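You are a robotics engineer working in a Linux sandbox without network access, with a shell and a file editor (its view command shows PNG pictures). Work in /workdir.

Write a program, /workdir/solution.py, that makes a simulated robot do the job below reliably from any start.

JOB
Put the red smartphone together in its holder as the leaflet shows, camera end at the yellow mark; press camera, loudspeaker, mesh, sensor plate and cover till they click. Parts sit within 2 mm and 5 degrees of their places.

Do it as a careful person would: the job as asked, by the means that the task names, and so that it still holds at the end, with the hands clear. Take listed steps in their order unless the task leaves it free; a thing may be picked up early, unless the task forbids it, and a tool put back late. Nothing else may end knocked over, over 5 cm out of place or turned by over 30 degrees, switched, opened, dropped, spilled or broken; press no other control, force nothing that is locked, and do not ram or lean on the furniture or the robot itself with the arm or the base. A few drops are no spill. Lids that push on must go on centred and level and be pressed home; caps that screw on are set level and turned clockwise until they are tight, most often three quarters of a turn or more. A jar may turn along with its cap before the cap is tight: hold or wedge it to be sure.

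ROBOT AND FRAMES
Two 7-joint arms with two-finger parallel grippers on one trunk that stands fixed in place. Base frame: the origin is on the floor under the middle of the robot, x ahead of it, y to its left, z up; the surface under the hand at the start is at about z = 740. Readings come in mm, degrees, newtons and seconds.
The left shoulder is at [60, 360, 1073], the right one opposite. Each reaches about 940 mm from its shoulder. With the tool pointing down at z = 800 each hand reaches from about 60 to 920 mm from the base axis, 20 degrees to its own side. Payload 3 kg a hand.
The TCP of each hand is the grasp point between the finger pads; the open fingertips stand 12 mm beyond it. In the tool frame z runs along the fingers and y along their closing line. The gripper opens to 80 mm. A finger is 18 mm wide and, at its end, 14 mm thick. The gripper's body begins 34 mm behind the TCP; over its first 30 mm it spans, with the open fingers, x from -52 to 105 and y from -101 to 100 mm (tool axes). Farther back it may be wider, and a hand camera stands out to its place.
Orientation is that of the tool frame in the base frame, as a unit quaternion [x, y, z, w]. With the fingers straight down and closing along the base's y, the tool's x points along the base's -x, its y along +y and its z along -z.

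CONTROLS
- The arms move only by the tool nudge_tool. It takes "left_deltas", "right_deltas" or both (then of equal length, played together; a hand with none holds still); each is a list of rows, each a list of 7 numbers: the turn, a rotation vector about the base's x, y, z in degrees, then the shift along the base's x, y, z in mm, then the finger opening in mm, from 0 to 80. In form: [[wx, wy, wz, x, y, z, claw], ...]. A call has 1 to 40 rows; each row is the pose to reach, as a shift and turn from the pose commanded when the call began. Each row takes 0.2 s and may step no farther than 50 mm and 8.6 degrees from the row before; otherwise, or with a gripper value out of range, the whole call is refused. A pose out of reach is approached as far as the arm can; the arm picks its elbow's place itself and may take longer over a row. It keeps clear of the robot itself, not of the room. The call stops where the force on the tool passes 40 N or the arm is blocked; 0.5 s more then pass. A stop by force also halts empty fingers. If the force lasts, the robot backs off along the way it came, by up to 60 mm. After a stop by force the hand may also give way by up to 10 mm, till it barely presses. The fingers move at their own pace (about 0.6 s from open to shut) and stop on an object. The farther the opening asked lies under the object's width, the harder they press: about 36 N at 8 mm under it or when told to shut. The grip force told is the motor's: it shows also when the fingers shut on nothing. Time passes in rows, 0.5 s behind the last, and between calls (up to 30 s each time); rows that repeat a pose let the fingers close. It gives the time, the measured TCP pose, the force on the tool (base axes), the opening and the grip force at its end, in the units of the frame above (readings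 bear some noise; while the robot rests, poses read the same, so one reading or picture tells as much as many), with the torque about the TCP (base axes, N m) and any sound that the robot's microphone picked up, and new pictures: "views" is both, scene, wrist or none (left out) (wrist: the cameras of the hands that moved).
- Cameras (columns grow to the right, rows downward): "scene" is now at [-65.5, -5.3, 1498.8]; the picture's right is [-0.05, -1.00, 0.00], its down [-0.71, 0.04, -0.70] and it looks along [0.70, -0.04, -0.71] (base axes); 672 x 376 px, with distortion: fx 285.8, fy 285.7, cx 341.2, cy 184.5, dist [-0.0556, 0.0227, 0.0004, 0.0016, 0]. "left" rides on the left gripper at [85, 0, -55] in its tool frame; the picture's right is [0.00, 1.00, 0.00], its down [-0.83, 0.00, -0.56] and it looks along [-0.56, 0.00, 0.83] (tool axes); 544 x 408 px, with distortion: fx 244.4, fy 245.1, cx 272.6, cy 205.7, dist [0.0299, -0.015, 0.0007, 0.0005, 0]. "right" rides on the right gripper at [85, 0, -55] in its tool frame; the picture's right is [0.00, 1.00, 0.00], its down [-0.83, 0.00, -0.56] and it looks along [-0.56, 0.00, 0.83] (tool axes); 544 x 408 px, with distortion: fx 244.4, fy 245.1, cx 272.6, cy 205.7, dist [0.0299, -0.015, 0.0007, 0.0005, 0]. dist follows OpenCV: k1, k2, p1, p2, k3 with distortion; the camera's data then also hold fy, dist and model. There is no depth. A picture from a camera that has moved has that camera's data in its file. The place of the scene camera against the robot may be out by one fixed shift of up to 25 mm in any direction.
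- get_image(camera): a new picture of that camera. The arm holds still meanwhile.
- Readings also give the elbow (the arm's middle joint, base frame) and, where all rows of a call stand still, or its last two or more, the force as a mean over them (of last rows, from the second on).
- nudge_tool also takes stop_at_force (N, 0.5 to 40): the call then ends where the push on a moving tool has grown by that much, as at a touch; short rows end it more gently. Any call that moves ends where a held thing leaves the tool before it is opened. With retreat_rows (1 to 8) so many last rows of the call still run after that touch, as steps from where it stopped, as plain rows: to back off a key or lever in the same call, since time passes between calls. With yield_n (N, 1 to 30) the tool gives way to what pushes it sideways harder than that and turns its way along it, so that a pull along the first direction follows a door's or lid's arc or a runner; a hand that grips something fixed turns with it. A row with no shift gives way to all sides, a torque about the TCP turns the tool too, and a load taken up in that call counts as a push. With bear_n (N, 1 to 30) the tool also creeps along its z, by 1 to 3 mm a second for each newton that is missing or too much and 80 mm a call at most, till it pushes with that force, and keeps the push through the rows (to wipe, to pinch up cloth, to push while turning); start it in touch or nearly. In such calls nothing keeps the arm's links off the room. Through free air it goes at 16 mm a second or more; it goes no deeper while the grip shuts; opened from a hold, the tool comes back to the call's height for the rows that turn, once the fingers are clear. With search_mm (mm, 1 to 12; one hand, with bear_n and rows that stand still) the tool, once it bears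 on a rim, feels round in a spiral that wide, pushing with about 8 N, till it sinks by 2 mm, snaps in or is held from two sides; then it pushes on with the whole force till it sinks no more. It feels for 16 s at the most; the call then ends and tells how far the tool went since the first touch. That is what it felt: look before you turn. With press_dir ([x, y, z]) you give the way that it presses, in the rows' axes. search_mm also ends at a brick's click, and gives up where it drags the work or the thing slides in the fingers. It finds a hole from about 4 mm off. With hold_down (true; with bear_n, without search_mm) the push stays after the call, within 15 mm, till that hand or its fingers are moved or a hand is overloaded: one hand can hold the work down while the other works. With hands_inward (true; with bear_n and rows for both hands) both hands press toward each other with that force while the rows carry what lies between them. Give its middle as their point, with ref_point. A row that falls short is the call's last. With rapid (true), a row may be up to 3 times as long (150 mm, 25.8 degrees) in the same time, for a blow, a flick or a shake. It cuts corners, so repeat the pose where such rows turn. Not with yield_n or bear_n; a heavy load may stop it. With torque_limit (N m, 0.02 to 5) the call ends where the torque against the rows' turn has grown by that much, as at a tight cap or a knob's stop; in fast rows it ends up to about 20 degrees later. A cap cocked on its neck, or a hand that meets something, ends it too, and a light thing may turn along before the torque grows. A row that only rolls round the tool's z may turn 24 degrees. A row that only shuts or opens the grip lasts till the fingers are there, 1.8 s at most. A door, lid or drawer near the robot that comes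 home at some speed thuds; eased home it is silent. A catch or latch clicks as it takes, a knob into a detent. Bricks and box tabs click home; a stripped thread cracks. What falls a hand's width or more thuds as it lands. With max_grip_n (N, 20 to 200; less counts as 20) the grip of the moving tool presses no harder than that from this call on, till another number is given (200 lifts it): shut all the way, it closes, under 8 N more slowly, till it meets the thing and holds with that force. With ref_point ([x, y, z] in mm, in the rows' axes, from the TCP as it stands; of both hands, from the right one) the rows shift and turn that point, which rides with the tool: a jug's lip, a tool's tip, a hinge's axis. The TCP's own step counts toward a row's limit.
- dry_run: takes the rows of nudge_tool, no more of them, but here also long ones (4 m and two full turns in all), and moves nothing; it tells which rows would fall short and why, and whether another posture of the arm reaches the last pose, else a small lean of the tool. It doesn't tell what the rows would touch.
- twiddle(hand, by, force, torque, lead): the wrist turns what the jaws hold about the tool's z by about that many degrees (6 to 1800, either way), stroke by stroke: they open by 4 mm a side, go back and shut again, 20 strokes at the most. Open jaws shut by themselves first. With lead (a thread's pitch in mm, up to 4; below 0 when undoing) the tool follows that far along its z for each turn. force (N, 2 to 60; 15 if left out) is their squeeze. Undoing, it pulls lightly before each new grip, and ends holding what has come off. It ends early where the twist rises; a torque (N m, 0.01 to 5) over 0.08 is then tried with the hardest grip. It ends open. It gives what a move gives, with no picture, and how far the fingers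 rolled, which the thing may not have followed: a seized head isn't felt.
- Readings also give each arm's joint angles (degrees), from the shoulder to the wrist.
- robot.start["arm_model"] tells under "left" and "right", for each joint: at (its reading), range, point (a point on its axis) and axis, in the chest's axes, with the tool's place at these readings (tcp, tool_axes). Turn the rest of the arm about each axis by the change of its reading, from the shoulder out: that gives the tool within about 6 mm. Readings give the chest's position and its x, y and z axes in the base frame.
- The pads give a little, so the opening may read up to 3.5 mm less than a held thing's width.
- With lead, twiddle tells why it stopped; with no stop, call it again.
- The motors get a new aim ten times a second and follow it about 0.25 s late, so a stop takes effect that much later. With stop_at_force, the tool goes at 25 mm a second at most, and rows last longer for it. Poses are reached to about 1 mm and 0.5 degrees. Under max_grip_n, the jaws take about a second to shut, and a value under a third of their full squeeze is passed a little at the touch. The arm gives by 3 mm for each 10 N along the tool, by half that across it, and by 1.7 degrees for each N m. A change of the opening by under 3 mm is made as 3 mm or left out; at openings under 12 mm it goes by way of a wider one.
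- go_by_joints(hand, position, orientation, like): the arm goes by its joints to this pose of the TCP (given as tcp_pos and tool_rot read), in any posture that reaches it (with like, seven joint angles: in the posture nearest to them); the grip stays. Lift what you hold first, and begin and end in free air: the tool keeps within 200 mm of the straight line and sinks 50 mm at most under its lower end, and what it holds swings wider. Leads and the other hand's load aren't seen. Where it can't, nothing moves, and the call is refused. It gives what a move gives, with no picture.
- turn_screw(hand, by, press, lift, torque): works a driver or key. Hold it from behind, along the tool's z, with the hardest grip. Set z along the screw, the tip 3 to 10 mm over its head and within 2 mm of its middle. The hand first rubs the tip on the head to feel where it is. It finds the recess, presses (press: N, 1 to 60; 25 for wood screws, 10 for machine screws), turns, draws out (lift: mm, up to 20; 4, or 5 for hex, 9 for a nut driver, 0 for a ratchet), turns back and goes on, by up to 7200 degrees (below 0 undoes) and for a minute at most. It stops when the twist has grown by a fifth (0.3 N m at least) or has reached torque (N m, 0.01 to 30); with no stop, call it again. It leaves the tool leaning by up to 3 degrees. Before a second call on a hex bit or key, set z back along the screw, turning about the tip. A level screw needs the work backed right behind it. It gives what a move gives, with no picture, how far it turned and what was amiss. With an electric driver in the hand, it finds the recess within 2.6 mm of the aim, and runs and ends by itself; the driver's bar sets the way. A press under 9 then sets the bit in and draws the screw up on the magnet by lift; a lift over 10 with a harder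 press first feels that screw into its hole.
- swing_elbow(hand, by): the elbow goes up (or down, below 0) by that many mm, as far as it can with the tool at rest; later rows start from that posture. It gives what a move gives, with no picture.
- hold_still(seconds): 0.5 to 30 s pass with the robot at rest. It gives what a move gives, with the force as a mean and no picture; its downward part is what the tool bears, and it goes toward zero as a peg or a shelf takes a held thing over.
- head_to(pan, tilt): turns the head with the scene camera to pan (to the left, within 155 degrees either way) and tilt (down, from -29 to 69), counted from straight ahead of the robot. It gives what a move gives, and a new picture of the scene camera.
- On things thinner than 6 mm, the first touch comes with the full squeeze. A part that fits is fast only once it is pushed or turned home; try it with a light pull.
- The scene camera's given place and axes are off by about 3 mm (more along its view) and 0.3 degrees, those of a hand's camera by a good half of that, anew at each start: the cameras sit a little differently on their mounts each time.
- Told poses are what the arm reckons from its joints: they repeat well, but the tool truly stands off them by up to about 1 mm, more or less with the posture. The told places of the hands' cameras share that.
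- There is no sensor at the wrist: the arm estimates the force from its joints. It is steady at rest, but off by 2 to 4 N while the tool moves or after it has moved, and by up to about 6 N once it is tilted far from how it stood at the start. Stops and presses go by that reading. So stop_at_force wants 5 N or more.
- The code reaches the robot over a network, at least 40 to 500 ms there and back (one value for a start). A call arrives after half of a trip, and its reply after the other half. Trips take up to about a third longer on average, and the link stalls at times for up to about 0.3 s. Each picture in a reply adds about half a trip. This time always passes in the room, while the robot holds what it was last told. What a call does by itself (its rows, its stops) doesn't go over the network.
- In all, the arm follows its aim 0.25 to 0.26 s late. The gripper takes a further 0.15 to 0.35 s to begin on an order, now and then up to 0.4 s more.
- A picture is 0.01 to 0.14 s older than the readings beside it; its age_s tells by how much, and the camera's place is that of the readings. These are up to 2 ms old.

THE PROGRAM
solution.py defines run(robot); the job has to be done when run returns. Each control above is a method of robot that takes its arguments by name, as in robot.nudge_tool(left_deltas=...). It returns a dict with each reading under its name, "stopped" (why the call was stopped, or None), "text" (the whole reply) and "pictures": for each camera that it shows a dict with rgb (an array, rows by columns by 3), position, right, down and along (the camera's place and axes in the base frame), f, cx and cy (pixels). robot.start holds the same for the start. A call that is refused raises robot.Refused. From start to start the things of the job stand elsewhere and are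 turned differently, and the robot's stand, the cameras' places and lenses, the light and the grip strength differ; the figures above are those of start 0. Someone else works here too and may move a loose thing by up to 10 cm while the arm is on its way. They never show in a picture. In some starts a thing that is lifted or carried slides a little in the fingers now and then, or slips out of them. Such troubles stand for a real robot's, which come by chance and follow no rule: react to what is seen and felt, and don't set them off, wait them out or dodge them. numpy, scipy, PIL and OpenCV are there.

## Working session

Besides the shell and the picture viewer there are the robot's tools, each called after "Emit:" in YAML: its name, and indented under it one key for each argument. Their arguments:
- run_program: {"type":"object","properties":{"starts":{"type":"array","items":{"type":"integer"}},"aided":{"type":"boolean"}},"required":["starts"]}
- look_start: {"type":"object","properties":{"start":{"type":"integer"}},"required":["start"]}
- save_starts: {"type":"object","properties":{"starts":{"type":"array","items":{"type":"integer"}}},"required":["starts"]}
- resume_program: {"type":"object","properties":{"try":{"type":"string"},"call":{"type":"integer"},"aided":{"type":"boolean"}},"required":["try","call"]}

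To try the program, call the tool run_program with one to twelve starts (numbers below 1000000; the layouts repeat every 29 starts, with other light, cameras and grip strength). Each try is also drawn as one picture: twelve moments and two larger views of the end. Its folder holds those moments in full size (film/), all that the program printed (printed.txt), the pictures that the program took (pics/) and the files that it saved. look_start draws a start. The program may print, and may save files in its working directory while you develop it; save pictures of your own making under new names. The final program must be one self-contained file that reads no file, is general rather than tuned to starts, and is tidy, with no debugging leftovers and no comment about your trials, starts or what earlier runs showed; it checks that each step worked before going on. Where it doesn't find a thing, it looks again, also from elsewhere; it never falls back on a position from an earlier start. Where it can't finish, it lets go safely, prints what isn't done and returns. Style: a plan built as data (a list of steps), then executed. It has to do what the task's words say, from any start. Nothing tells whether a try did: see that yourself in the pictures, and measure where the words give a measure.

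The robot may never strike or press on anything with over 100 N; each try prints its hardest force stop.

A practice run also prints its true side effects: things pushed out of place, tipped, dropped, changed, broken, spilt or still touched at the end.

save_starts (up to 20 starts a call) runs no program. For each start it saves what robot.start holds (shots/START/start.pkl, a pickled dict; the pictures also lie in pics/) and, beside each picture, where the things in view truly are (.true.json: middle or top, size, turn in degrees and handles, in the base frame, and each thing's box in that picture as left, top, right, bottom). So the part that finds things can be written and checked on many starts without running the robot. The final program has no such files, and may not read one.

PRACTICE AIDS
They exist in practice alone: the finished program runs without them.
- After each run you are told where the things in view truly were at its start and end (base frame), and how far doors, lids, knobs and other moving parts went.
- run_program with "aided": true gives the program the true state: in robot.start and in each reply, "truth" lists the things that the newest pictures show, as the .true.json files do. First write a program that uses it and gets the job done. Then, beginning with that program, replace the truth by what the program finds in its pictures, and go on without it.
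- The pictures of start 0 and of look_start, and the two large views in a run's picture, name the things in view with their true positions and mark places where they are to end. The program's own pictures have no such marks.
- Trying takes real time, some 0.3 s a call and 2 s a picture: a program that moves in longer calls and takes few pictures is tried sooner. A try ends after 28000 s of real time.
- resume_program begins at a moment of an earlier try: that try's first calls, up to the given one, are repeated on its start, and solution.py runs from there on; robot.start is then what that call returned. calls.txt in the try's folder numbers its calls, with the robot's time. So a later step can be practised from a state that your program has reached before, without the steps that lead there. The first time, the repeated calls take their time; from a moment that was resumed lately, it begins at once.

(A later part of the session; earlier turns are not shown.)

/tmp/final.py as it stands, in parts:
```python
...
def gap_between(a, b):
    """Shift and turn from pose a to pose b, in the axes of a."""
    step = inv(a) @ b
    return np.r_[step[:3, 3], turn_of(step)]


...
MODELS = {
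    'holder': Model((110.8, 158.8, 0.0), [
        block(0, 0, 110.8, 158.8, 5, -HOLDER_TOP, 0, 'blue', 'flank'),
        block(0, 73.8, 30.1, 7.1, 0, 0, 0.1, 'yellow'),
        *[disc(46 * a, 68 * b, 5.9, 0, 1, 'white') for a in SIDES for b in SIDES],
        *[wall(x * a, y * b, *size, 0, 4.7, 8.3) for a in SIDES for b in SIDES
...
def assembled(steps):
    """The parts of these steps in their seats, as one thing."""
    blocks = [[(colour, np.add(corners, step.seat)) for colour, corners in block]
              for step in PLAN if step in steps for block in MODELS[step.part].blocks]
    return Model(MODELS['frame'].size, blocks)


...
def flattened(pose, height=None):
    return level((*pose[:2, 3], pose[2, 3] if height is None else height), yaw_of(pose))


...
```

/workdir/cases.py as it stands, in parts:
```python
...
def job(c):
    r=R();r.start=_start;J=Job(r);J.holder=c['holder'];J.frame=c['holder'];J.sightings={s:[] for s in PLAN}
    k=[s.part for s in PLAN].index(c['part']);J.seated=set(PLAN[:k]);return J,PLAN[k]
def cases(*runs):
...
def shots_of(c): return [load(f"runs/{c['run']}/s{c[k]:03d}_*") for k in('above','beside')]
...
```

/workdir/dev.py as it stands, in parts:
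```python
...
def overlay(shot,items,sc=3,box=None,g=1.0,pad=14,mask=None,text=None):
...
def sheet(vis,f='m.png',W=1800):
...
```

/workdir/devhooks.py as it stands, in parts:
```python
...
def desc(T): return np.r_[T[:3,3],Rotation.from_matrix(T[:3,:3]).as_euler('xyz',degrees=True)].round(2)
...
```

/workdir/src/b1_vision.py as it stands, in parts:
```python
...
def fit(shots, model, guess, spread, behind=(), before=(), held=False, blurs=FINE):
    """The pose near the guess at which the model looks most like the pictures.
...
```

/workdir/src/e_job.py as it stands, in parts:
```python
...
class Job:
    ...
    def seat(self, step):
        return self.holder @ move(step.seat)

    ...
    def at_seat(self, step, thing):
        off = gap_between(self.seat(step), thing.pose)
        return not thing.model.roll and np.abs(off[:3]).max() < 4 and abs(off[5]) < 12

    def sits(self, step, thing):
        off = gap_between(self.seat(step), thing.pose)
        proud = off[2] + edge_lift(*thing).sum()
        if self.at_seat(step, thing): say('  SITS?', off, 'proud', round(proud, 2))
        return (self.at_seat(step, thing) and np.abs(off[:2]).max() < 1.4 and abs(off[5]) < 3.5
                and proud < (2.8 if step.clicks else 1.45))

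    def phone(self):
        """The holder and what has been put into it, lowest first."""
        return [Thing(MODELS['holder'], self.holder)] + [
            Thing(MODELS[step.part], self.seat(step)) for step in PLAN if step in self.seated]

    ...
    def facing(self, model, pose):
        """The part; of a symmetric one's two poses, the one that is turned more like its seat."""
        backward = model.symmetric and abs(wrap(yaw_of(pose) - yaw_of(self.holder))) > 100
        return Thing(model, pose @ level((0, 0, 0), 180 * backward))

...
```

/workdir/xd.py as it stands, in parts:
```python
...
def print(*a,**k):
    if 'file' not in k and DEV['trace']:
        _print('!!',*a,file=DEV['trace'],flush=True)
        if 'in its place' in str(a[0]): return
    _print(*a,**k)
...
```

```bash
cd /workdir && rm -rf old/src6 && cp -r src old/src6 && cat dev.py devhooks.py && sed -n 1,60p cases.py && sed -n '/^def fit/,$p' src/b1_vision.py
```

```text
import pickle,sys,os
os.environ.setdefault('OMP_NUM_THREADS','1');os.environ.setdefault('OPENBLAS_NUM_THREADS','1')
import glob
for f in sorted(glob.glob('/workdir/src/[a-e]*.py')): exec(compile(open(f).read(),f,'exec'))
np.set_printoptions(precision=2,suppress=True,linewidth=200)
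def load(f):
    d=pickle.load(open(glob.glob(f)[0],'rb'));s=Shot.__new__(Shot);s.__dict__.update(d);s.rgb=s.rgb.astype(np.float32)
    for k in('clear','open_view'): setattr(s,k,np.unpackbits(d[k])[:s.rgb[...,0].size].reshape(s.rgb.shape[:2])>0)
    return s
def desc(T): return np.r_[T[:3,3],Rotation.from_matrix(T[:3,:3]).as_euler('xyz',degrees=True)].round(2)
def overlay(shot,items,sc=3,box=None,g=1.0,pad=14,mask=None,text=None):
    P=[p for m,T in items for p in faces(shot,m,T)]
    if box is None:
        A=np.vstack([p for _,p in faces(shot,*items[-1])]);lo=np.maximum(A.min(0)-pad,0).astype(int);hi=np.minimum(A.max(0)+pad,shot.rgb.shape[1::-1]).astype(int);box=(*lo,*hi)
    x0,y0,x1,y1=box
    src=shot.rgb*g
    if mask is not None: src=src*(0.5+0.5*mask[...,None])
    im=cv2.resize((255*np.clip(src[y0:y1,x0:x1]/255,0,1)**.7).astype(np.uint8),None,fx=sc,fy=sc,interpolation=cv2.INTER_CUBIC)
    for _,p in P:
        h=cv2.convexHull(p)[:,0];cv2.polylines(im,[np.clip(((h-[x0,y0]+.5)*sc-.5)*16,-1e6,1e6).astype(np.int32)],True,(0,255,0),1,cv2.LINE_AA,4)
    if shot.tips is not None: im=im[::-1,::-1].copy()
    if text: cv2.putText(im,text,(3,14),0,.5,(255,255,0),1,cv2.LINE_AA)
    return im
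def sheet(vis,f='m.png',W=1800):
    rows=[];cur=[]
    for v in vis:
        v=v[:,:W]
        if sum(c.shape[1]+2 for c in cur)+v.shape[1]>W: rows.append(cur);cur=[]
        cur.append(v)
    rows.append(cur);out=[]
    W=max(sum(c.shape[1]+2 for c in r) for r in rows)
    for r in rows:
        h=max(c.shape[0] for c in r);im=np.zeros((h+2,W,3),np.uint8);x=0
        for c in r: im[:c.shape[0],x:x+c.shape[1]]=c;x+=c.shape[1]+2
        out.append(im)
    cv2.imwrite(f,np.vstack(out)[...,::-1])


# ---- development helpers
import pickle, time
np.set_printoptions(precision=2, suppress=True, linewidth=200)
def desc(T): return np.r_[T[:3,3],Rotation.from_matrix(T[:3,:3]).as_euler('xyz',degrees=True)].round(2)
def extra(o): return ' | '.join(l for l in o['text'].split('\n') if l and not l.startswith(('left_','right_','chest','head','time','truth')))[:300]
class Logged:
    def __init__(s, robot):
        s.r=robot; s.start=robot.start; s.Refused=robot.Refused; s.n=0; s.log=open('log.txt','w'); s.t0=time.time(); s.truth={}; s.see(robot.start)
    def see(s,o):
        for t in o.get('truth',[]) or []: s.truth[t['name']]=t
    def __getattr__(s,name):
        def call(**kw):
            t=time.time(); o=getattr(s.r,name)(**kw); s.n+=1; s.see(o)
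            side='left' if 'left_deltas' in kw or kw.get('hand')=='left' else 'right'
            rows=kw.get(side+'_deltas')
            k={a:b for a,b in kw.items() if not a.endswith('deltas')}
            print(f"#{s.n} {name} {side} t={o.get('time_s')} real={time.time()-s.t0:.0f}/{time.time()-t:.1f}", (len(rows),np.array(rows[-1])) if rows else '', k, 'at',o.get(side+'_tcp_pos'),'F',o.get(side+'_ft_force'),'w',o.get(side+'_grip_width'),o.get(side+'_finger_force'),extra(o) if name!='get_image' else '',file=s.log,flush=True)
            return o
        return call
SHOTS=[0]
def keep(shot,name):
    SHOTS[0]+=1
    d=dict(shot.__dict__);d.pop('picture',0);d['rgb']=np.clip(shot.rgb,0,255).round().astype(np.uint8);d['clear']=np.packbits(shot.clear);d['open_view']=np.packbits(shot.open_view)
    pickle.dump(d,open(f's{SHOTS[0]:03d}_{name.replace(" ","_")}.pkl','wb'));return shot
from dev import *
import re
def pose_of(txt):
    v=np.array(txt.split(),float);T=np.eye(4);T[:3,:3]=Rotation.from_euler('xyz',v[3:],degrees=True).as_matrix();T[:3,3]=v[:3];return T
class R: pass
_start=pickle.load(open('shots/0/start.pkl','rb'))
def job(c):
    r=R();r.start=_start;J=Job(r);J.holder=c['holder'];J.frame=c['holder'];J.sightings={s:[] for s in PLAN}
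    k=[s.part for s in PLAN].index(c['part']);J.seated=set(PLAN[:k]);return J,PLAN[k]
def cases(*runs):
    out=[]
    for f in sorted(sum((glob.glob(f'runs/{a}*/trace.txt') for a in runs),[])):
        run=f.split('/')[1];part=None;shots=[];holder=None;seen=None;lead=None;ab=None
        for l in open(f):
            if '=====' in l: part=l.split('===== ')[1].split(' real')[0]
            if 'upsetting' in l: part=l.split('upsetting ')[1].strip()
            if (m:=re.search(r'holder [\d.]+ (.*)',l)):
                e=re.findall(r'array\(\[(.*?)\]\), (?:np.float64\()?(-?[\d.]+)',m.group(1));holder=pose_of(max(e,key=lambda x:float(x[1]))[0].replace(',',' '))
            if (m:=re.search(r'phone \d \[(.*?)\]',l)): holder=pose_of(m.group(1))
            if (m:=re.search(r'\[s(\d+)\] \((.*)\)',l)): shots.append((int(m.group(1)),eval(m.group(2))))
            if (m:=re.search(r' lead \[(.*?)\]',l)): lead=pose_of(m.group(1))
            if (m:=re.search(r'above \w+ (\d+) \[(.*?)\] (-?[\d.]+)',l)): ab=(int(m.group(1)),pose_of(m.group(2)),float(m.group(3)))
            if (m:=re.search(r'both (\d+) \[(.*?)\] (-?[\d.]+)',l)):
                out.append(dict(run=run,part=part,holder=holder,lead=lead,above=shots[-2][0],beside=shots[-1][0],truth=shots[-1][1],seen=ab,roll=int(m.group(1)),pose=pose_of(m.group(2)),score=float(m.group(3))))
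    return out
def shots_of(c): return [load(f"runs/{c['run']}/s{c[k]:03d}_*") for k in('above','beside')]
def err(c,model,pose):
    mid=carry(pose,(0,0,(model.top+model.foot)/2));return (mid-np.array(c['truth'][0]))@pose[:3,:3]
if __name__=='__main__':
    C=cases(*sys.argv[1:]);print(len(C))
    for c in C:
        m=MODELS[c['part']];m=m.rolled(c['roll']) if c['roll'] else m;e=err(c,m,c['pose'])
        if np.abs(e[:2]).max()>1.8 and np.abs(e).max()<25 or (np.abs(e).max()<25 and abs(wrap(yaw_of(c['pose'])-c['truth'][1]))>5 and not m.symmetric and not c['roll']): print(c['run'],c['part'],c['above'],c['roll'],e,c['score'],c['truth'],round(yaw_of(c['pose'])))
def fit(shots, model, guess, spread, behind=(), before=(), held=False, blurs=FINE):
    """The pose near the guess at which the model looks most like the pictures.

    spread tells how far the guess may be off along and about the thing's own axes (0 holds an axis).
    The score is the part of the contrast in the thing's region that the thing explains.
    """
    spread = np.array(spread, float)
    axes = np.flatnonzero(spread)
    pose, score = guess, 0.0
    for blur in blurs:
        views = [Comparison(shot, model, pose, behind, before, held, blur) for shot in shots]
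        terms = [view.linearise(pose, axes) for view in views if view.pixels >= 80]
        if not terms:
            return Fit(guess, 0.0)
        stiffness, force, misfit, without = (sum(term) for term in zip(*terms))
        step = np.zeros(6)
        step[axes] = np.linalg.solve(stiffness + np.diag(spread[axes] ** -2),
                                     force - gap_between(guess, pose)[axes] / spread[axes] ** 2)
        step /= max(1.0, np.abs(step[:3]).max() / (1 + blur), np.abs(step[3:]).max() / 5)
        pose, score = pose @ move(step[:3], step[3:]), 1 - misfit / without
    return Fit(pose, score)


def best_of(shots, model, poses, behind, held=False):
    """The one of these poses that suits the pictures best."""
    return max(poses, key=lambda pose: fit(shots, model, pose, [0] * 6, behind, held=held, blurs=[1.5]).score)


def lengthwise(pose):
    return [pose @ move((0, along, 0)) for along in range(-15, 16, 3)]
```

```bash
cd /workdir && for r in $(ls runs | cut -d_ -f1 | sort -u); do echo -n "$r:$(ls runs/${r}_*/s0*.pkl 2>/dev/null | wc -l) "; done; echo; df -h /workdir | tail -1
cat > t33.py <<'E'
from cases import *
import time
C=[c for c in cases(*sys.argv[1:]) if c['seen'] and c['roll']==0 and c['seen'][0]==0]
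n=0
for c in C:
    J,step=job(c);m=MODELS[c['part']];pose=c['seen'][1]
    thing=J.facing(m,pose)
    if not J.at_seat(step,J.facing(m,flattened(pose,J.seat(step)[2,3]))): continue
    try: shots=shots_of(c)
    except Exception: continue
    n+=1
    behind=J.phone()
    a=fit(shots,m,c['pose'],[.3,.3,.3,1,1,1],behind,blurs=(0,))
    start=J.seat(step)
    b=fit(shots,m,start,[2,2,2,8,8,5],behind)
    sa,sb=J.sits(step,J.facing(m,c['pose'])),J.sits(step,J.facing(m,b.pose))
    if not(sa and sb):
        print(c['run'],c['above'],c['part'],'old',sa,round(c['score'],2),round(a.score,2),gap_between(start,J.facing(m,c['pose']).pose).round(1),'new',sb,round(b.score,2),gap_between(start,b.pose).round(1),c['truth'],flush=True)
print(n)
E
timeout 570 python t33.py 032 030 029 028 2>&1 | cut -c1-230
```

```text
002:0 004:0 005:0 006:0 007:3 008:0 009:98 010:25 011:48 012:65 013:0 014:90 015:0 016:320 017:0 018:0 019:335 020:0 021:0 022:0 023:198 024:0 025:0 026:198 027:791 028:396 029:741 030:396 031:0 032:561 
/dev/vda        252G  8.4G   73G  11% /
028_start62 63 motor old False 0.83 0.84 [  3.6   0.5   1.3  -0.7 -13.1  12. ] new False 0.21 [  3.    0.2   1.1   1.5 -22.7   4.8] ([801.0, -54.0, 759.0], -77.0, 14, [755.0, 763.0])
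028_start62 244 port board old False 0.59 0.59 [ 0.2  0.4  2.9  1.5 -0.7  0.1] new False 0.59 [ 0.2  0.4  2.9  1.4 -0.9  0.2] ([699.0, -16.0, 760.0], -90.0, 0, [758.0, 763.0])
028_start62 249 port board old False 0.66 0.66 [0.1 0.2 3.1 1.1 0.  0.2] new False 0.61 [ 0.2  0.2  2.9  0.2 -0.8  0.1] ([699.0, -16.0, 760.0], -90.0, 0, [758.0, 763.0])
028_start62 254 port board old False 0.63 0.63 [ 0.2  0.2  3.1  0.5 -0.5  0.2] new False 0.55 [ 0.5  0.2  2.6 -0.6 -3.4 -0. ] ([699.0, -16.0, 760.0], -90.0, 0, [758.0, 763.0])
028_start62 259 port board old False 0.65 0.65 [ 0.8  0.7  3.   0.5 -0.1  0.1] new False 0.44 [ 1.   0.6  2.4 -0.5 -6.4 -0. ] ([700.0, -17.0, 760.0], -90.0, 0, [758.0, 763.0])
028_start62 264 port board old False 0.63 0.63 [-0.4  0.6  3.1  1.3 -0.3 -0.1] new False 0.63 [-0.4  0.6  3.1  1.3 -0.3 -0.1] ([700.0, -16.0, 760.0], -90.0, 0, [758.0, 763.0])
028_start62 269 port board old False 0.66 0.67 [-0.1  0.4  2.9  1.  -0.2  0.4] new False 0.66 [-0.1  0.4  2.9  1.  -0.2  0.4] ([699.0, -16.0, 760.0], -90.0, 0, [758.0, 763.0])
028_start62 274 port board old False 0.65 0.65 [ 0.1  0.6  3.   0.2 -0.7 -0.4] new False 0.65 [ 0.1  0.6  3.   0.  -0.8 -0.4] ([700.0, -16.0, 760.0], -91.0, 0, [758.0, 763.0])
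028_start62 279 port board old False 0.58 0.58 [-0.2  0.6  3.2  1.4  0.2  1.1] new False 0.58 [-0.2  0.6  3.2  1.4  0.2  1.1] ([699.0, -16.0, 760.0], -89.0, 0, [758.0, 763.0])
028_start62 284 port board old False 0.7 0.7 [ 0.4  0.7  2.9  1.2 -0.6  0.6] new False 0.66 [ 0.6  0.6  2.7  0.4 -1.7  0.6] ([700.0, -17.0, 760.0], -89.0, 0, [758.0, 763.0])
028_start62 289 port board old False 0.62 0.62 [ 0.2  0.5  3.   1.7 -0.4  0.7] new False 0.61 [ 0.2  0.5  3.   1.5 -0.7  0.8] ([699.0, -17.0, 760.0], -90.0, 0, [758.0, 763.0])
028_start62 294 port board old False 0.63 0.64 [-0.1 -0.   3.4  0.8 -0.  -0.3] new False 0.56 [ 0.  -0.1  3.1 -0.4 -2.7 -0.6] ([699.0, -17.0, 760.0], -90.0, 0, [758.0, 763.0])
028_start62 299 port board old False 0.67 0.67 [0.6 0.8 3.1 0.8 0.  0.3] new False 0.6 [ 0.6  0.7  2.9 -0.6 -2.   0.3] ([700.0, -17.0, 760.0], -90.0, 0, [758.0, 763.0])
028_start71 160 loudspeaker old False 0.79 0.79 [ 0.3  0.4  1.   1.8  0.1 -8.4] new False 0.79 [ 0.3  0.4  1.   1.8  0.1 -8.4] ([698.0, 57.0, 759.0], -98.0, 0, [756.0, 761.0])
029_start32 77 earpiece old False 0.67 0.65 [-1.6 -0.9  0.9  0.5 -0.2  0.2] new False 0.65 [-1.6 -1.   0.9  0.4 -0.2  0.2] ([799.0, 64.0, 758.0], -90.0, 0, [755.0, 760.0])
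029_start37 76 motor old False 0.49 0.5 [-1.9 -1.1  1.5  0.6  1.1 -0.3] new False 0.5 [-1.7 -1.1  1.4  0.6  0.5 -0.2] ([799.0, 0.0, 758.0], -90.0, 0, [755.0, 760.0])
030_start64 127 battery old False 0.5 0.5 [-0.8 -0.3  0.8  0.5  2.   2.4] new False 0.5 [-0.8 -0.3  0.8  0.5  2.   2.4] ([737.0, -29.0, 759.0], -88.0, 2, [755.0, 763.0])
030_start67 156 port board old False 0.8 0.8 [ 0.5 -3.2  0.8 -6.1  0.8  5. ] new False 0.6 [ 0.8 -2.3  1.1  0.3  0.7  1.5] ([695.0, -18.0, 758.0], -85.0, 6, [755.0, 762.0])
030_start67 170 main board old False 0.61 0.62 [ 0.1 -1.   1.7 -0.1  0.2  9.2] new False 0.62 [ 0.  -0.9  1.6 -0.1  0.2  9.1] ([779.0, -30.0, 759.0], -81.0, 0, [757.0, 761.0])
032_start107 30 earpiece old False 0.59 0.58 [-2.8 -0.1  1.2 -0.1 10.1  0.3] new False 0.59 [-2.8 -0.1  1.2 -0.6  9.9 -0.2] ([800.0, 66.0, 759.0], -89.0, 11, [755.0, 762.0])
032_start107 70 sensor plate old False 0.59 0.58 [ 0.2 -2.2  3.7 -2.2 -1.1 -0.4] new False 0.58 [ 0.2 -2.2  3.7 -2.3 -1.2 -0.4] ([780.0, 70.0, 761.0], -90.0, 0, [758.0, 763.0])
032_start107 86 motor old False 0.16 0.16 [-1.3  1.9 -1.8  6.5 -2.8  6.4] new False 0.17 [-2.6  0.3  0.4 -4.   9.8 -2.4] ([800.0, 52.0, 759.0], -87.0, 13, [755.0, 762.0])
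032_start107 97 motor old False 0.42 0.42 [-3.7  0.5  1.   0.  13.4  2.1] new True -0.0 [ 0.1  1.2 -1.3 -0.8 13.   3. ] ([800.0, 52.0, 759.0], -87.0, 13, [755.0, 762.0])
032_start107 99 motor old False 0.63 0.63 [-3.4  0.6  1.1 -0.6 13.5  1.2] new False 0.57 [-3.2  0.6  0.8 -1.1 12.8  1. ] ([800.0, 52.0, 759.0], -87.0, 13, [755.0, 762.0])
032_start107 101 motor old False 0.35 0.35 [-3.2  0.5  0.7 -1.6 12.7  1.2] new False 0.19 [-2.4  0.4 -0.  -1.7 12.2 -4.9] ([800.0, 51.0, 759.0], -88.0, 13, [755.0, 762.0])
032_start107 113 motor old False 0.45 0.45 [-2.2  0.9 -0.2 -0.2 10.8  1.3] new False 0.44 [-2.2  0.9 -0.2 -0.3 10.6  0.5] ([800.0, 51.0, 759.0], -88.0, 13, [755.0, 762.0])
032_start107 116 motor old False 0.38 0.37 [-2.9  0.1  1.  -0.5 11.3  0.9] new False 0.11 [-1.6  0.7 -0.3  0.6 10.  -3.4] ([800.0, 51.0, 759.0], -88.0, 12, [755.0, 762.0])
032_start107 128 motor old False 0.52 0.51 [-2.7  1.7 -0.4  1.2 12.4  0.3] new False 0.49 [-2.4  1.5 -0.4  0.7 11.1  0.3] ([800.0, 51.0, 759.0], -88.0, 12, [755.0, 762.0])
032_start107 132 motor old False 0.45 0.45 [-2.8  0.   1.1 -1.3 11.8 -0.4] new False 0.3 [-2.3  0.2  0.6 -0.8 10.6 -3.3] ([800.0, 52.0, 759.0], -88.0, 12, [755.0, 762.0])
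032_start107 135 motor old False 0.43 0.42 [-2.8 -0.   1.  -0.5 12.   0.6] new False 0.43 [-2.7 -0.   0.9 -1.  11.7 -0.4] ([800.0, 52.0, 759.0], -89.0, 12, [755.0, 762.0])
032_start107 138 motor old False 0.46 0.46 [-2.   0.1  0.1  0.4 11.2  0.9] new False 0.45 [-1.9  0.1  0.1  0.2 11.1  0.4] ([799.0, 51.0, 759.0], -89.0, 12, [755.0, 762.0])
032_start107 142 motor old False 0.43 0.43 [-2.1 -0.3  0.7 -0.7 11.1 -0.7] new False 0.43 [-2.1 -0.3  0.6 -0.8 11.1 -0.8] ([799.0, 51.0, 759.0], -89.0, 12, [755.0, 762.0])
326
```

```bash
cd /workdir && grep -n "^#17[6-9]\|^#18[0-9]" runs/032_start107/log.txt | cut -c1-260; cat > t34.py <<'E'
from cases import *
c=[c for c in cases('032_start107') if c['above']==70][0]
J,step=job(c);m=MODELS[c['part']];shots=shots_of(c)
vis=[]
for s in shots:
    vis.append(overlay(s,[(m,J.seat(step))],sc=4,pad=45,text='seat'))
    vis.append(overlay(s,[(m,c['pose'])],sc=4,pad=45,text='fit'))
    f=fit([s],m,J.seat(step),[2,2,0,0,0,5],J.phone());print(desc(f.pose),f.score)
    f=fit([s],assembled(frozenset(J.seated)),J.holder,[2,2,1,0,0,2],[J.phone()[0]],[(m,J.seat(step))]);print('phone',desc(f.pose),f.score)
sheet(vis)
E
python t34.py
```

```text
176:#176 nudge_tool right t=447.0 real=334/0.9 (2, array([-0.  ,  0.  , -0.  ,  0.01, -0.06, -2.98,  0.  ])) {'stop_at_force': 12} at [775.2, 71.0, 772.7] F [-1.9, -0.3, -1.0] w 50.8 21.0 right joints allow a turn about the tool's z of: [270.0, -80.0]
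177:#177 nudge_tool right t=448.6 real=335/1.2 (3, array([-0.  ,  0.  , -0.  , -0.01, -0.09,  0.09,  0.  ])) {'stop_at_force': 12} at [775.1, 70.6, 772.7] F [-1.6, 0.0, -1.1] w 50.8 20.9 right joints allow a turn about the tool's z of: [270.0, -80.0]
178:#178 nudge_tool right t=450.8 real=337/1.1 (5, array([-0. ,  0. , -0. ,  0. ,  0. ,  0. , 64.8])) {} at [775.1, 70.7, 772.8] F [-1.5, 0.2, -1.1] w 64.8 0.1 right joints allow a turn about the tool's z of: [270.0, -80.0]
179:#179 nudge_tool right t=452.1 real=337/0.5 (2, array([-0.  ,  0.  , -0.  ,  0.  ,  0.  ,  8.45, 64.8 ])) {} at [774.9, 70.6, 781.2] F [-0.9, 1.6, -1.1] w 64.8 0.0 right joints allow a turn about the tool's z of: [270.0, -80.0]
180:#180 nudge_tool right t=457.8 real=339/2.3 (24, array([  22.82,    5.6 , -150.72, -231.52, -430.99,  184.97,   64.8 ])) {} at [543.3, -360.4, 966.7] F [-3.2, 1.0, 1.4] w 64.8 0.0 right joints allow a turn about the tool's z of: [140.0, -180.0]
181:#181 nudge_tool right t=459.7 real=340/0.7 (5, array([  0.76,  -3.07, -27.67, -43.49, -78.71,  25.59,  64.8 ])) {} at [499.5, -439.3, 992.3] F [-3.1, 0.8, 0.4] w 64.8 0.1 right joints allow a turn about the tool's z of: [130.0, -240.0]
182:#182 nudge_tool left t=463.4 real=342/1.9 (14, array([  -3.35,   -8.35,   -0.1 ,  327.38, -366.21, -189.6 ,   80.  ])) {'views': 'wrist'} at [827.3, 72.7, 802.2] F [-0.5, -0.5, -0.4] w 78.4 0.1 left joints allow a turn about the tool's z of: [240.0, -110.0
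183:#183 nudge_tool left t=466.0 real=345/1.5 (3, array([  3.36,   8.35,   0.  , -47.67,  -2.74, -23.38,  80.  ])) {'views': 'wrist'} at [779.7, 70.2, 779.7] F [0.8, -0.8, -0.1] w 78.4 0.0 left joints allow a turn about the tool's z of: [240.0, -110.0]
184:#184 nudge_tool left t=470.2 real=351/1.5 (4, array([ 0.  , -0.  , -0.26, -1.86, -0.22, -0.17, 56.4 ])) {} at [778.4, 70.0, 779.0] F [0.1, -0.1, 0.1] w 58.3 0.1 left joints allow a turn about the tool's z of: [240.0, -110.0]
185:#185 nudge_tool left t=471.7 real=352/0.6 (3, array([-0.  , -0.  , -0.  , -0.14, -0.02, -5.05, 56.4 ])) {'stop_at_force': 12} at [778.2, 70.3, 773.4] F [0.4, -1.2, -0.2] w 55.3 0.0 left joints allow a turn about the tool's z of: [240.0, -110.0]
186:#186 nudge_tool left t=473.2 real=352/0.4 (3, array([-0.  , -0.  , -0.  , -0.09, -0.09,  0.14, 56.4 ])) {'stop_at_force': 12} at [778.3, 70.2, 773.8] F [-0.4, -1.4, 0.5] w 55.3 0.1 left joints allow a turn about the tool's z of: [240.0, -110.0]
187:#187 nudge_tool left t=475.6 real=354/1.9 (5, array([-0., -0., -0.,  0.,  0.,  0.,  0.])) {'max_grip_n': 20, 'views': 'wrist'} at [778.4, 70.2, 774.2] F [-0.3, -1.3, 0.5] w 50.3 19.9 left joints allow a turn about the tool's z of: [240.0, -110.0]
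188:#188 nudge_tool left t=477.2 real=356/1.1 (3, array([-0., -0., -0.,  0.,  0.,  6.,  0.])) {} at [777.9, 69.9, 779.8] F [-0.2, -2.8, 1.2] w 44.9 1.1 left joints allow a turn about the tool's z of: [240.0, -110.0] | stopped in row 3 (left hand): the held thi
189:#189 nudge_tool left t=479.9 real=358/2.2 (5, array([0., 0., 0., 0., 0., 0., 0.])) {} at [777.4, 56.0, 790.1] F [-0.5, -22.1, 13.8] w 4.2 28.6 left joints allow a turn about the tool's z of: [240.0, -110.0]
[779.64  70.18 759.07   0.     0.   -90.19] 0.7653675960764834
phone [747.39  70.25 751.6    0.     0.   -90.07] 0.7364168898023997
[782.42  70.31 759.07   0.     0.   -90.41] 0.745625346259601
phone [747.92  70.16 753.25   0.     0.   -89.98] 0.6384489965760831
```

View /workdir/m.png

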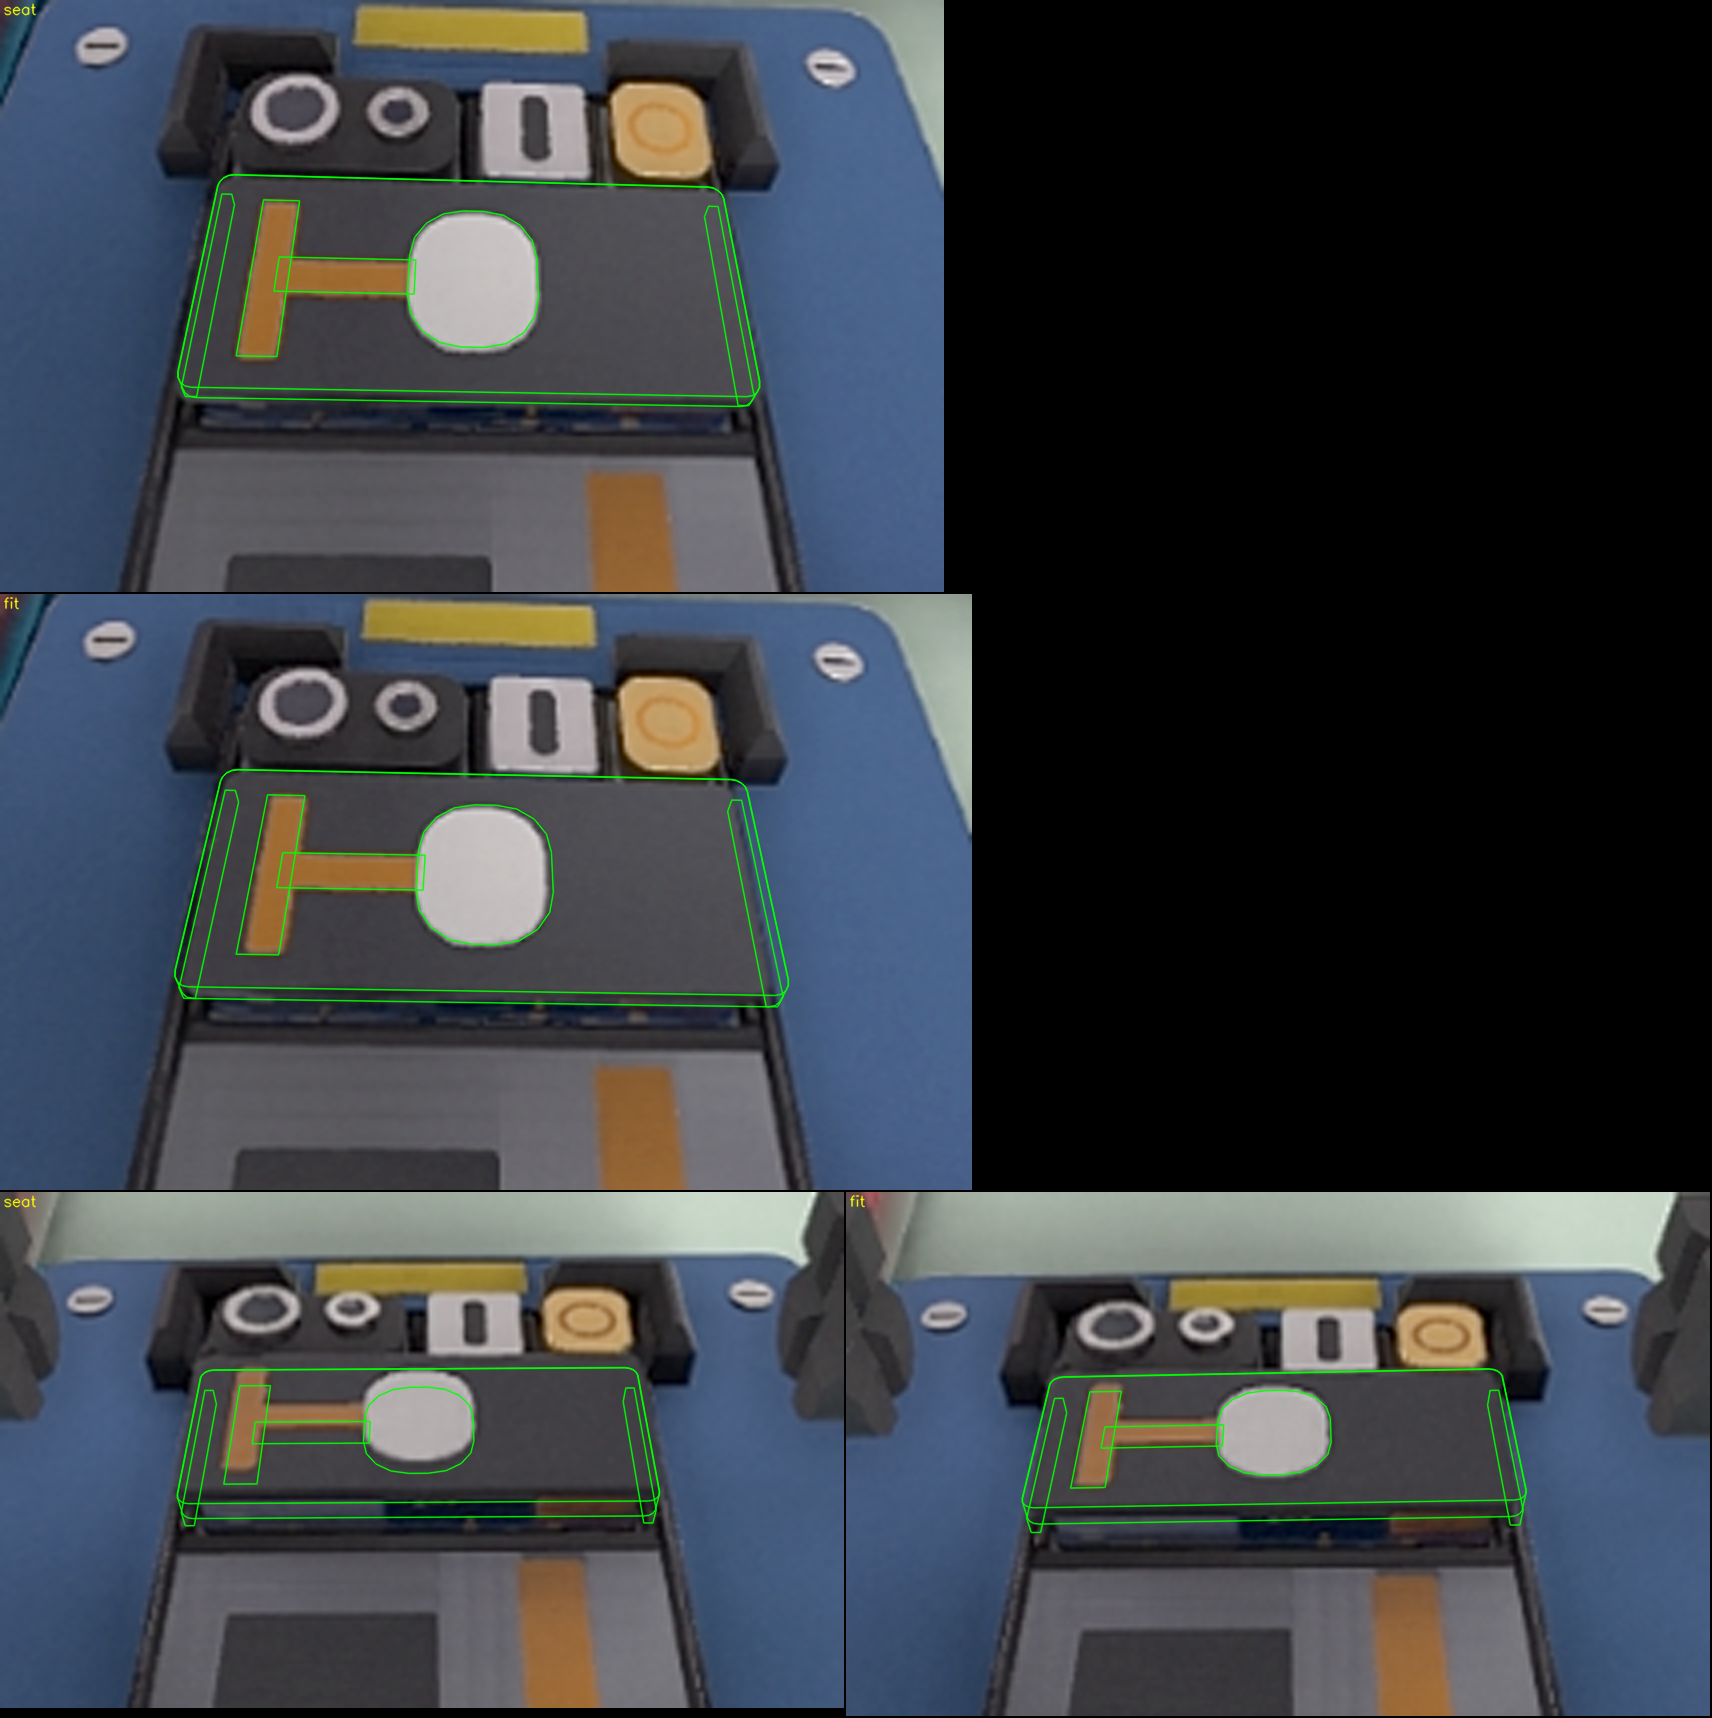

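```bash
cd /workdir && sed -n '186,194p' runs/032_start107/log.txt | sed 's/left joints allow a turn about the tool.s z of: \[[^]]*\]//' | cut -c1-520; ls runs/032_start107 | grep -v pkl; sed -n '185,194p' runs/032_start107/calls.txt | cut -c1-200; sed -n '1,75p' src/b1_vision.py
```

```text
#186 nudge_tool left t=473.2 real=352/0.4 (3, array([-0.  , -0.  , -0.  , -0.09, -0.09,  0.14, 56.4 ])) {'stop_at_force': 12} at [778.3, 70.2, 773.8] F [-0.4, -1.4, 0.5] w 55.3 0.1 
#187 nudge_tool left t=475.6 real=354/1.9 (5, array([-0., -0., -0.,  0.,  0.,  0.,  0.])) {'max_grip_n': 20, 'views': 'wrist'} at [778.4, 70.2, 774.2] F [-0.3, -1.3, 0.5] w 50.3 19.9 
#188 nudge_tool left t=477.2 real=356/1.1 (3, array([-0., -0., -0.,  0.,  0.,  6.,  0.])) {} at [777.9, 69.9, 779.8] F [-0.2, -2.8, 1.2] w 44.9 1.1  | stopped in row 3 (left hand): the held thing left the tool; the commanded pose is now the measured one
#189 nudge_tool left t=479.9 real=358/2.2 (5, array([0., 0., 0., 0., 0., 0., 0.])) {} at [777.4, 56.0, 790.1] F [-0.5, -22.1, 13.8] w 4.2 28.6 
#190 nudge_tool left t=481.5 real=360/1.4 (20, array([  0. ,   0. ,  -0. ,   0. ,  -0. , -38.1,   0. ])) {'stop_at_force': 6} at [777.7, 53.2, 787.0] F [0.0, -1.7, 0.4] w 0.0 27.3  | stopped in row 4 (left hand): the force on the tool changed by as much as was asked; the commanded pose now lies on the row's line, as far along as the tool got
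#191 nudge_tool left t=483.9 real=360/0.8 (5, array([ 0.,  0.,  0.,  0.,  0.,  0., 10.])) {} at [777.8, 53.9, 786.7] F [-0.2, -1.7, 0.9] w 10.0 0.1 
#192 nudge_tool left t=485.1 real=361/0.6 (2, array([ 0.,  0.,  0.,  0.,  0.,  6., 10.])) {} at [777.6, 54.0, 793.3] F [0.6, -0.8, -0.1] w 10.0 0.0 
#193 nudge_tool left t=489.0 real=363/1.7 (13, array([  2.31,  -4.  , -89.96,  -2.64, -39.19,  -2.29,  52.  ])) {'views': 'wrist'} at [774.9, 14.4, 790.5] F [-0.4, -1.0, 0.0] w 51.5 0.1 
#194 nudge_tool left t=499.2 real=377/3.8 (16, array([-10.54,  -0.73,  90.79,  52.81,  57.76,   6.68,  80.  ])) {'views': 'wrist'} at [827.5, 72.5, 796.9] F [-0.1, -1.4, -0.9] w 79.6 0.0 
calls.txt
film
film.png
log.txt
pics
printed.txt
solution.py
trace.txt
185 471.7 s nudge_tool
186 473.2 s nudge_tool
187 475.6 s nudge_tool
188 477.2 s nudge_tool
189 479.9 s nudge_tool
190 481.5 s nudge_tool
191 483.9 s nudge_tool
192 485.1 s nudge_tool
193 489.0 s nudge_tool
194 499.2 s nudge_tool

# ---------------------------------------------------------------- pictures

def told_camera(picture):
    axes = np.stack([picture['right'], picture['down'], picture['along']], axis=1)
    return move(picture['position'], Rotation.from_matrix(axes).as_rotvec(degrees=True))


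class Shot:
    """A picture without distortion and its camera's pose; for a hand's camera also the fingers' pose and gap."""

    def __init__(self, picture, camera, tips=None, gap=80.0):
        self.lens = np.array([[picture['f'], 0, picture['cx']],
                              [0, picture.get('fy', picture['f']), picture['cy']], [0, 0, 1]])
        height, width = picture['rgb'].shape[:2]
        maps = cv2.initUndistortRectifyMap(self.lens, np.array(picture.get('dist', np.zeros(5)), float),
                                           None, self.lens, (width, height), cv2.CV_32FC1)
        self.rgb = cv2.remap(picture['rgb'].astype(np.float32), *maps, cv2.INTER_CUBIC,
                             borderMode=cv2.BORDER_REPLICATE)
        self.picture, self.camera, self.tips, self.gap = picture, camera, tips, gap
        inside = (maps[0] > 2) & (maps[0] < width - 3) & (maps[1] > 2) & (maps[1] < height - 3)
        self.open_view = self.clear = inside    # all but the hand, with and without the fingertips
        if tips is None:
            return
        hand = np.zeros(inside.shape, np.uint8)
        hand[int(self.pixels(carry(tips, [40, 0, 45]))[1]) - 3:] = 1
        for a in SIDES:
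            link = [[x, a * (gap / 2 + y), z] for x in (-11, 11) for y, z in ((9, 19), (16, 15), (16, 46), (45, 40))]
            fill_hull(hand, self.pixels(carry(tips, link)))
        self.open_view = inside & (hand == 0)
        for _, points in faces(self, finger_model(gap), tips):
            fill_hull(hand, points)
        self.clear = inside & (grown(hand, 2) == 0)

    def matrix(self, pose):
        return self.lens @ (inv(self.camera) @ pose)[:3]

    def pixels(self, points):
        image = carry(inv(self.camera), points) @ self.lens.T
        return image[..., :2] / np.maximum(image[..., 2:], 1e-3)

    def from_above(self, centre, size, scale):
        """The level plane through centre, seen from above: picture, what of it is seen, pixel to base xy."""
        half = size / 2 / scale
        to_base = np.array([[1 / scale, 0, centre[0] - half], [0, -1 / scale, centre[1] + half], [0, 0, 1]])
        plane = self.matrix(move((0, 0, centre[2])))[:, [0, 1, 3]] @ to_base
        flags = cv2.INTER_LINEAR | cv2.WARP_INVERSE_MAP
        seen = cv2.warpPerspective(self.clear.astype(np.float32), plane, (size, size), flags=flags) > 0.99
        columns, rows = np.meshgrid(np.arange(size), np.arange(size))
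        seen &= plane[2, 0] * columns + plane[2, 1] * rows + plane[2, 2] > 0
        image = cv2.warpPerspective(self.rgb, plane, (size, size), flags=flags)
        return blurred(image, 0.7), seen, to_base


def fill_hull(mask, points):
    hull = cv2.convexHull(np.clip(points, -3000, 3000).astype(np.float32))
    cv2.fillConvexPoly(mask, np.round(hull).astype(np.int32), 1)


def grown(mask, by):
    return cv2.dilate(mask, cv2.getStructuringElement(cv2.MORPH_ELLIPSE, (2 * by + 1, 2 * by + 1)))


def blurred(image, sigma):
    return cv2.GaussianBlur(image, (0, 0), sigma).reshape(image.shape) if sigma else image


def project_faces(matrix, model):
    """The model's patches in pixels, in drawing order; a marking that faces away shrinks to a point."""
    def project(patches):
        images = [(colour, corners @ matrix[:, :3].T + matrix[:, 3]) for colour, corners in patches]
        return [(colour, np.float32(image[:, :2] / np.maximum(image[:, 2:], 1e-3))) for colour, image in images]

    return project(model.patches) + [(colour, points if cv2.contourArea(points, oriented=True) < 0 else points[:1])
                                     for colour, points in project(model.markings)]
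```

```bash
cd /workdir && grep -h -A1 "left the tool" runs/0{16,19,23,26,27,32}*/log.txt | sed 's/[a-z]* joints allow a turn about the tool.s z of: \[[^]]*\]//; s/real=[^ ]* //; s/array(\[[^]]*\])//; s/nudge_tool//; s/; the commanded.*//' | cut -c1-200 | head -70
```

```text
#167  right t=339.1 (24, ) {} at [775.5, 70.0, 838.9] F [1.5, -1.0, -0.7] w 51.0 0.1  | stopped in row 3 (right hand): the held thing left the tool
#168  right t=341.0 (5, ) {} at [775.5, 70.1, 839.2] F [1.1, -1.2, -0.2] w 56.0 0.0 
--
#258  left t=513.7 (10, ) {} at [613.9, -82.8, 767.2] F [0.7, 2.1, -0.6] w 48.3 0.0  | stopped in row 10 (left hand): the held thing left the tool
#259  left t=514.9 (7, ) {'stop_at_force': 6} at [614.0, -83.4, 766.6] F [1.2, 1.5, -0.4] w 17.8 0.1  | stopped in row 3 (left hand): the force on the tool changed by as much as was asked
--
#81  left t=169.0 (9, ) {'views': 'wrist'} at [787.8, -58.1, 794.7] F [-0.8, 1.6, 0.5] w 0.0 0.1  | stopped in row 9 (left hand): the held thing left the tool
#82  left t=171.2 (5, ) {} at [788.1, -58.6, 794.5] F [0.1, 0.3, 0.6] w 4.2 0.0 
--
#198  right t=391.0 (3, ) {} at [776.9, -29.9, 773.7] F [-1.2, -1.5, 2.2] w 6.5 0.0  | stopped in row 3 (right hand): the held thing left the tool
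#199  right t=393.0 (5, ) {} at [776.8, -29.6, 773.9] F [-0.5, -1.7, 0.2] w 12.0 0.1 
--
#207  right t=405.6 (3, ) {} at [779.3, -29.2, 783.8] F [-1.2, -0.9, 1.7] w 0.0 0.7  | stopped in row 2 (right hand): the held thing left the tool
#208  right t=407.4 (5, ) {} at [779.1, -29.3, 784.0] F [-2.1, -1.5, 0.4] w 4.0 0.1 
--
#25  left t=65.7 (13, ) {'views': 'wrist'} at [747.5, 20.0, 788.4] F [-1.0, 1.6, 1.6] w 44.1 0.2  | stopped in row 13 (left hand): the held thing left the tool
#26  left t=67.5 (5, ) {} at [747.3, 20.1, 788.2] F [-1.1, 1.7, 1.7] w 0.0 23.7 
--
#365  left t=898.7 (3, ) {} at [721.7, 70.0, 776.5] F [-0.5, 0.2, -0.6] w 37.8 0.2  | stopped in row 3 (left hand): the held thing left the tool
#366  left t=900.5 (5, ) {} at [721.7, 70.1, 776.4] F [-0.4, 0.0, -0.8] w 0.0 3.6 
--
#133  right t=341.9 (3, ) {} at [627.1, -18.9, 761.8] F [0.3, 0.3, -1.6] w 5.8 0.0  | stopped in row 3 (right hand): the held thing left the tool
#134  right t=343.6 (5, ) {} at [627.3, -18.9, 761.8] F [0.4, 0.3, -1.5] w 0.0 7.4 
--
#142  right t=359.2 (3, ) {} at [628.5, -20.5, 761.6] F [-0.2, 2.3, -0.3] w 0.0 0.1  | stopped in row 3 (right hand): the held thing left the tool
#143  right t=360.8 (5, ) {} at [628.5, -20.6, 761.6] F [0.1, 2.2, -0.3] w 0.0 0.1 
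--
#477  right t=1588.1 (15, ) {} at [606.2, 0.9, 880.6] F [0.9, 1.0, -0.3] w 0.0 12.7  | heard: thud | stopped in row 4 (right hand): the held thing left the tool
#478  right t=1589.7 (5, ) {} at [606.2, 0.9, 880.5] F [0.0, -0.5, -0.7] w 0.0 13.1 
--
#713  left t=2752.3 (3, ) {} at [629.8, 17.7, 759.6] F [1.6, -0.1, -0.7] w 0.0 0.0  | stopped in row 3 (left hand): the held thing left the tool
#714  left t=2753.9 (5, ) {} at [630.0, 17.7, 759.6] F [1.3, -0.7, -0.2] w 0.0 24.3 
--
#964  right t=3641.7 (30, ) {} at [654.6, -166.3, 838.0] F [1.5, 2.1, 0.2] w 0.0 9.8  | stops so far: 5, the hardest at 47 N | stopped in row 8 (right hand): the held thing left the tool
#965  right t=3645.9 (18, ) {} at [499.7, -439.6, 992.1] F [1.9, 0.5, -0.6] w 0.0 10.1  | stops so far: 5, the hardest at 47 N
--
#558  right t=1566.2 (3, ) {} at [778.6, -31.3, 784.0] F [1.1, 0.7, -0.6] w 0.0 0.1  | stopped in row 2 (right hand): the held thing left the tool
#559  right t=1567.3 (2, ) {} at [779.9, -29.9, 785.4] F [-1.0, 0.1, -0.8] w 0.0 0.0 
--
#97  right t=243.2 (9, ) {'views': 'wrist'} at [695.5, -29.5, 790.0] F [1.1, 2.2, -1.3] w 0.0 0.1  | stopped in row 7 (right hand): the held thing left the tool
#98  right t=245.1 (5, ) {} at [695.7, -29.8, 790.1] F [1.1, 1.9, -1.2] w 0.0 0.0 
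--
#25  left t=66.0 (12, ) {'views': 'wrist'} at [738.4, 189.6, 786.1] F [0.0, 0.4, 0.6] w 45.4 0.0  | stopped in row 7 (left hand): the held thing left the tool
#26  left t=67.7 (5, ) {} at [738.5, 189.1, 786.3] F [-1.4, -0.9, 0.6] w 0.0 25.3 
--
#54  left t=159.8 (3, ) {} at [667.7, 249.2, 765.1] F [0.7, -2.9, 0.0] w 43.7 0.2  | stopped in row 3 (left hand): the held thing left the tool
#55  left t=161.4 (5, ) {} at [667.3, 249.2, 765.6] F [0.9, -2.8, 0.7] w 0.0 0.1 
--
#23  left t=62.4 (3, ) {} at [794.2, 273.7, 768.8] F [-0.3, -0.4, -0.9] w 53.4 0.1  | stopped in row 3 (left hand): the held thing left the tool
#24  left t=64.0 (5, ) {} at [794.2, 273.7, 768.8] F [-0.1, -0.3, -1.2] w 21.3 0.0 
--
#183  right t=413.7 (13, ) {'views': 'wrist'} at [820.6, -75.1, 801.1] F [-0.6, 0.4, -0.5] w 36.7 0.0  | stopped in row 11 (right hand): the held thing left the tool
#184  right t=415.6 (5, ) {} at [820.9, -75.1, 801.2] F [-0.7, 0.5, -0.4] w 0.0 5.2 
--
#208  right t=483.9 (13, ) {'views': 'wrist'} at [746.3, -31.7, 798.3] F [-0.8, -0.8, -0.8] w 31.2 0.0  | stopped in row 9 (right hand): the held thing left the tool
#209  right t=485.9 (5, ) {} at [746.4, -31.6, 798.5] F [-0.5, -0.8, -0.8] w 0.0 3.9 
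--
#25  left t=70.8 (12, ) {'views': 'wrist'} at [667.3, 30.0, 788.0] F [0.0, -1.0, -0.5] w 36.4 0.1  | stopped in row 10 (left hand): the held thing left the tool
#26  left t=72.6 (5, ) {} at [667.2, 30.3, 787.8] F [-0.1, -1.0, -0.9] w 0.0 1.4 
--
#135  right t=280.1 (15, ) {'views': 'wrist'} at [701.2, -80.0, 786.3] F [-0.2, -1.9, -0.4] w 0.8 0.0  | stopped in row 10 (right hand): the held thing left the tool
#136  right t=281.7 (5, ) {} at [700.9, -79.9, 786.2] F [0.0, -2.3, 0.0] w 0.0 0.0 
--
#188  left t=477.2 (3, ) {} at [777.9, 69.9, 779.8] F [-0.2, -2.8, 1.2] w 44.9 1.1  | stopped in row 3 (left hand): the held thing left the tool
#189  left t=479.9 (5, ) {} at [777.4, 56.0, 790.1] F [-0.5, -22.1, 13.8] w 4.2 28.6 
--
#178  right t=382.1 (3, ) {} at [780.0, -31.3, 784.1] F [-0.1, -1.8, 1.0] w 0.0 0.1  | stopped in row 2 (right hand): the held thing left the tool
#179  right t=383.1 (2, ) {} at [779.7, -30.5, 786.3] F [1.9, -0.8, 0.5] w 0.0 0.3 
--
#24  left t=75.2 (14, ) {'views': 'wrist'} at [760.0, 155.0, 785.0] F [-0.4, -1.0, 0.5] w 29.5 0.1  | stopped in row 8 (left hand): the held thing left the tool
```

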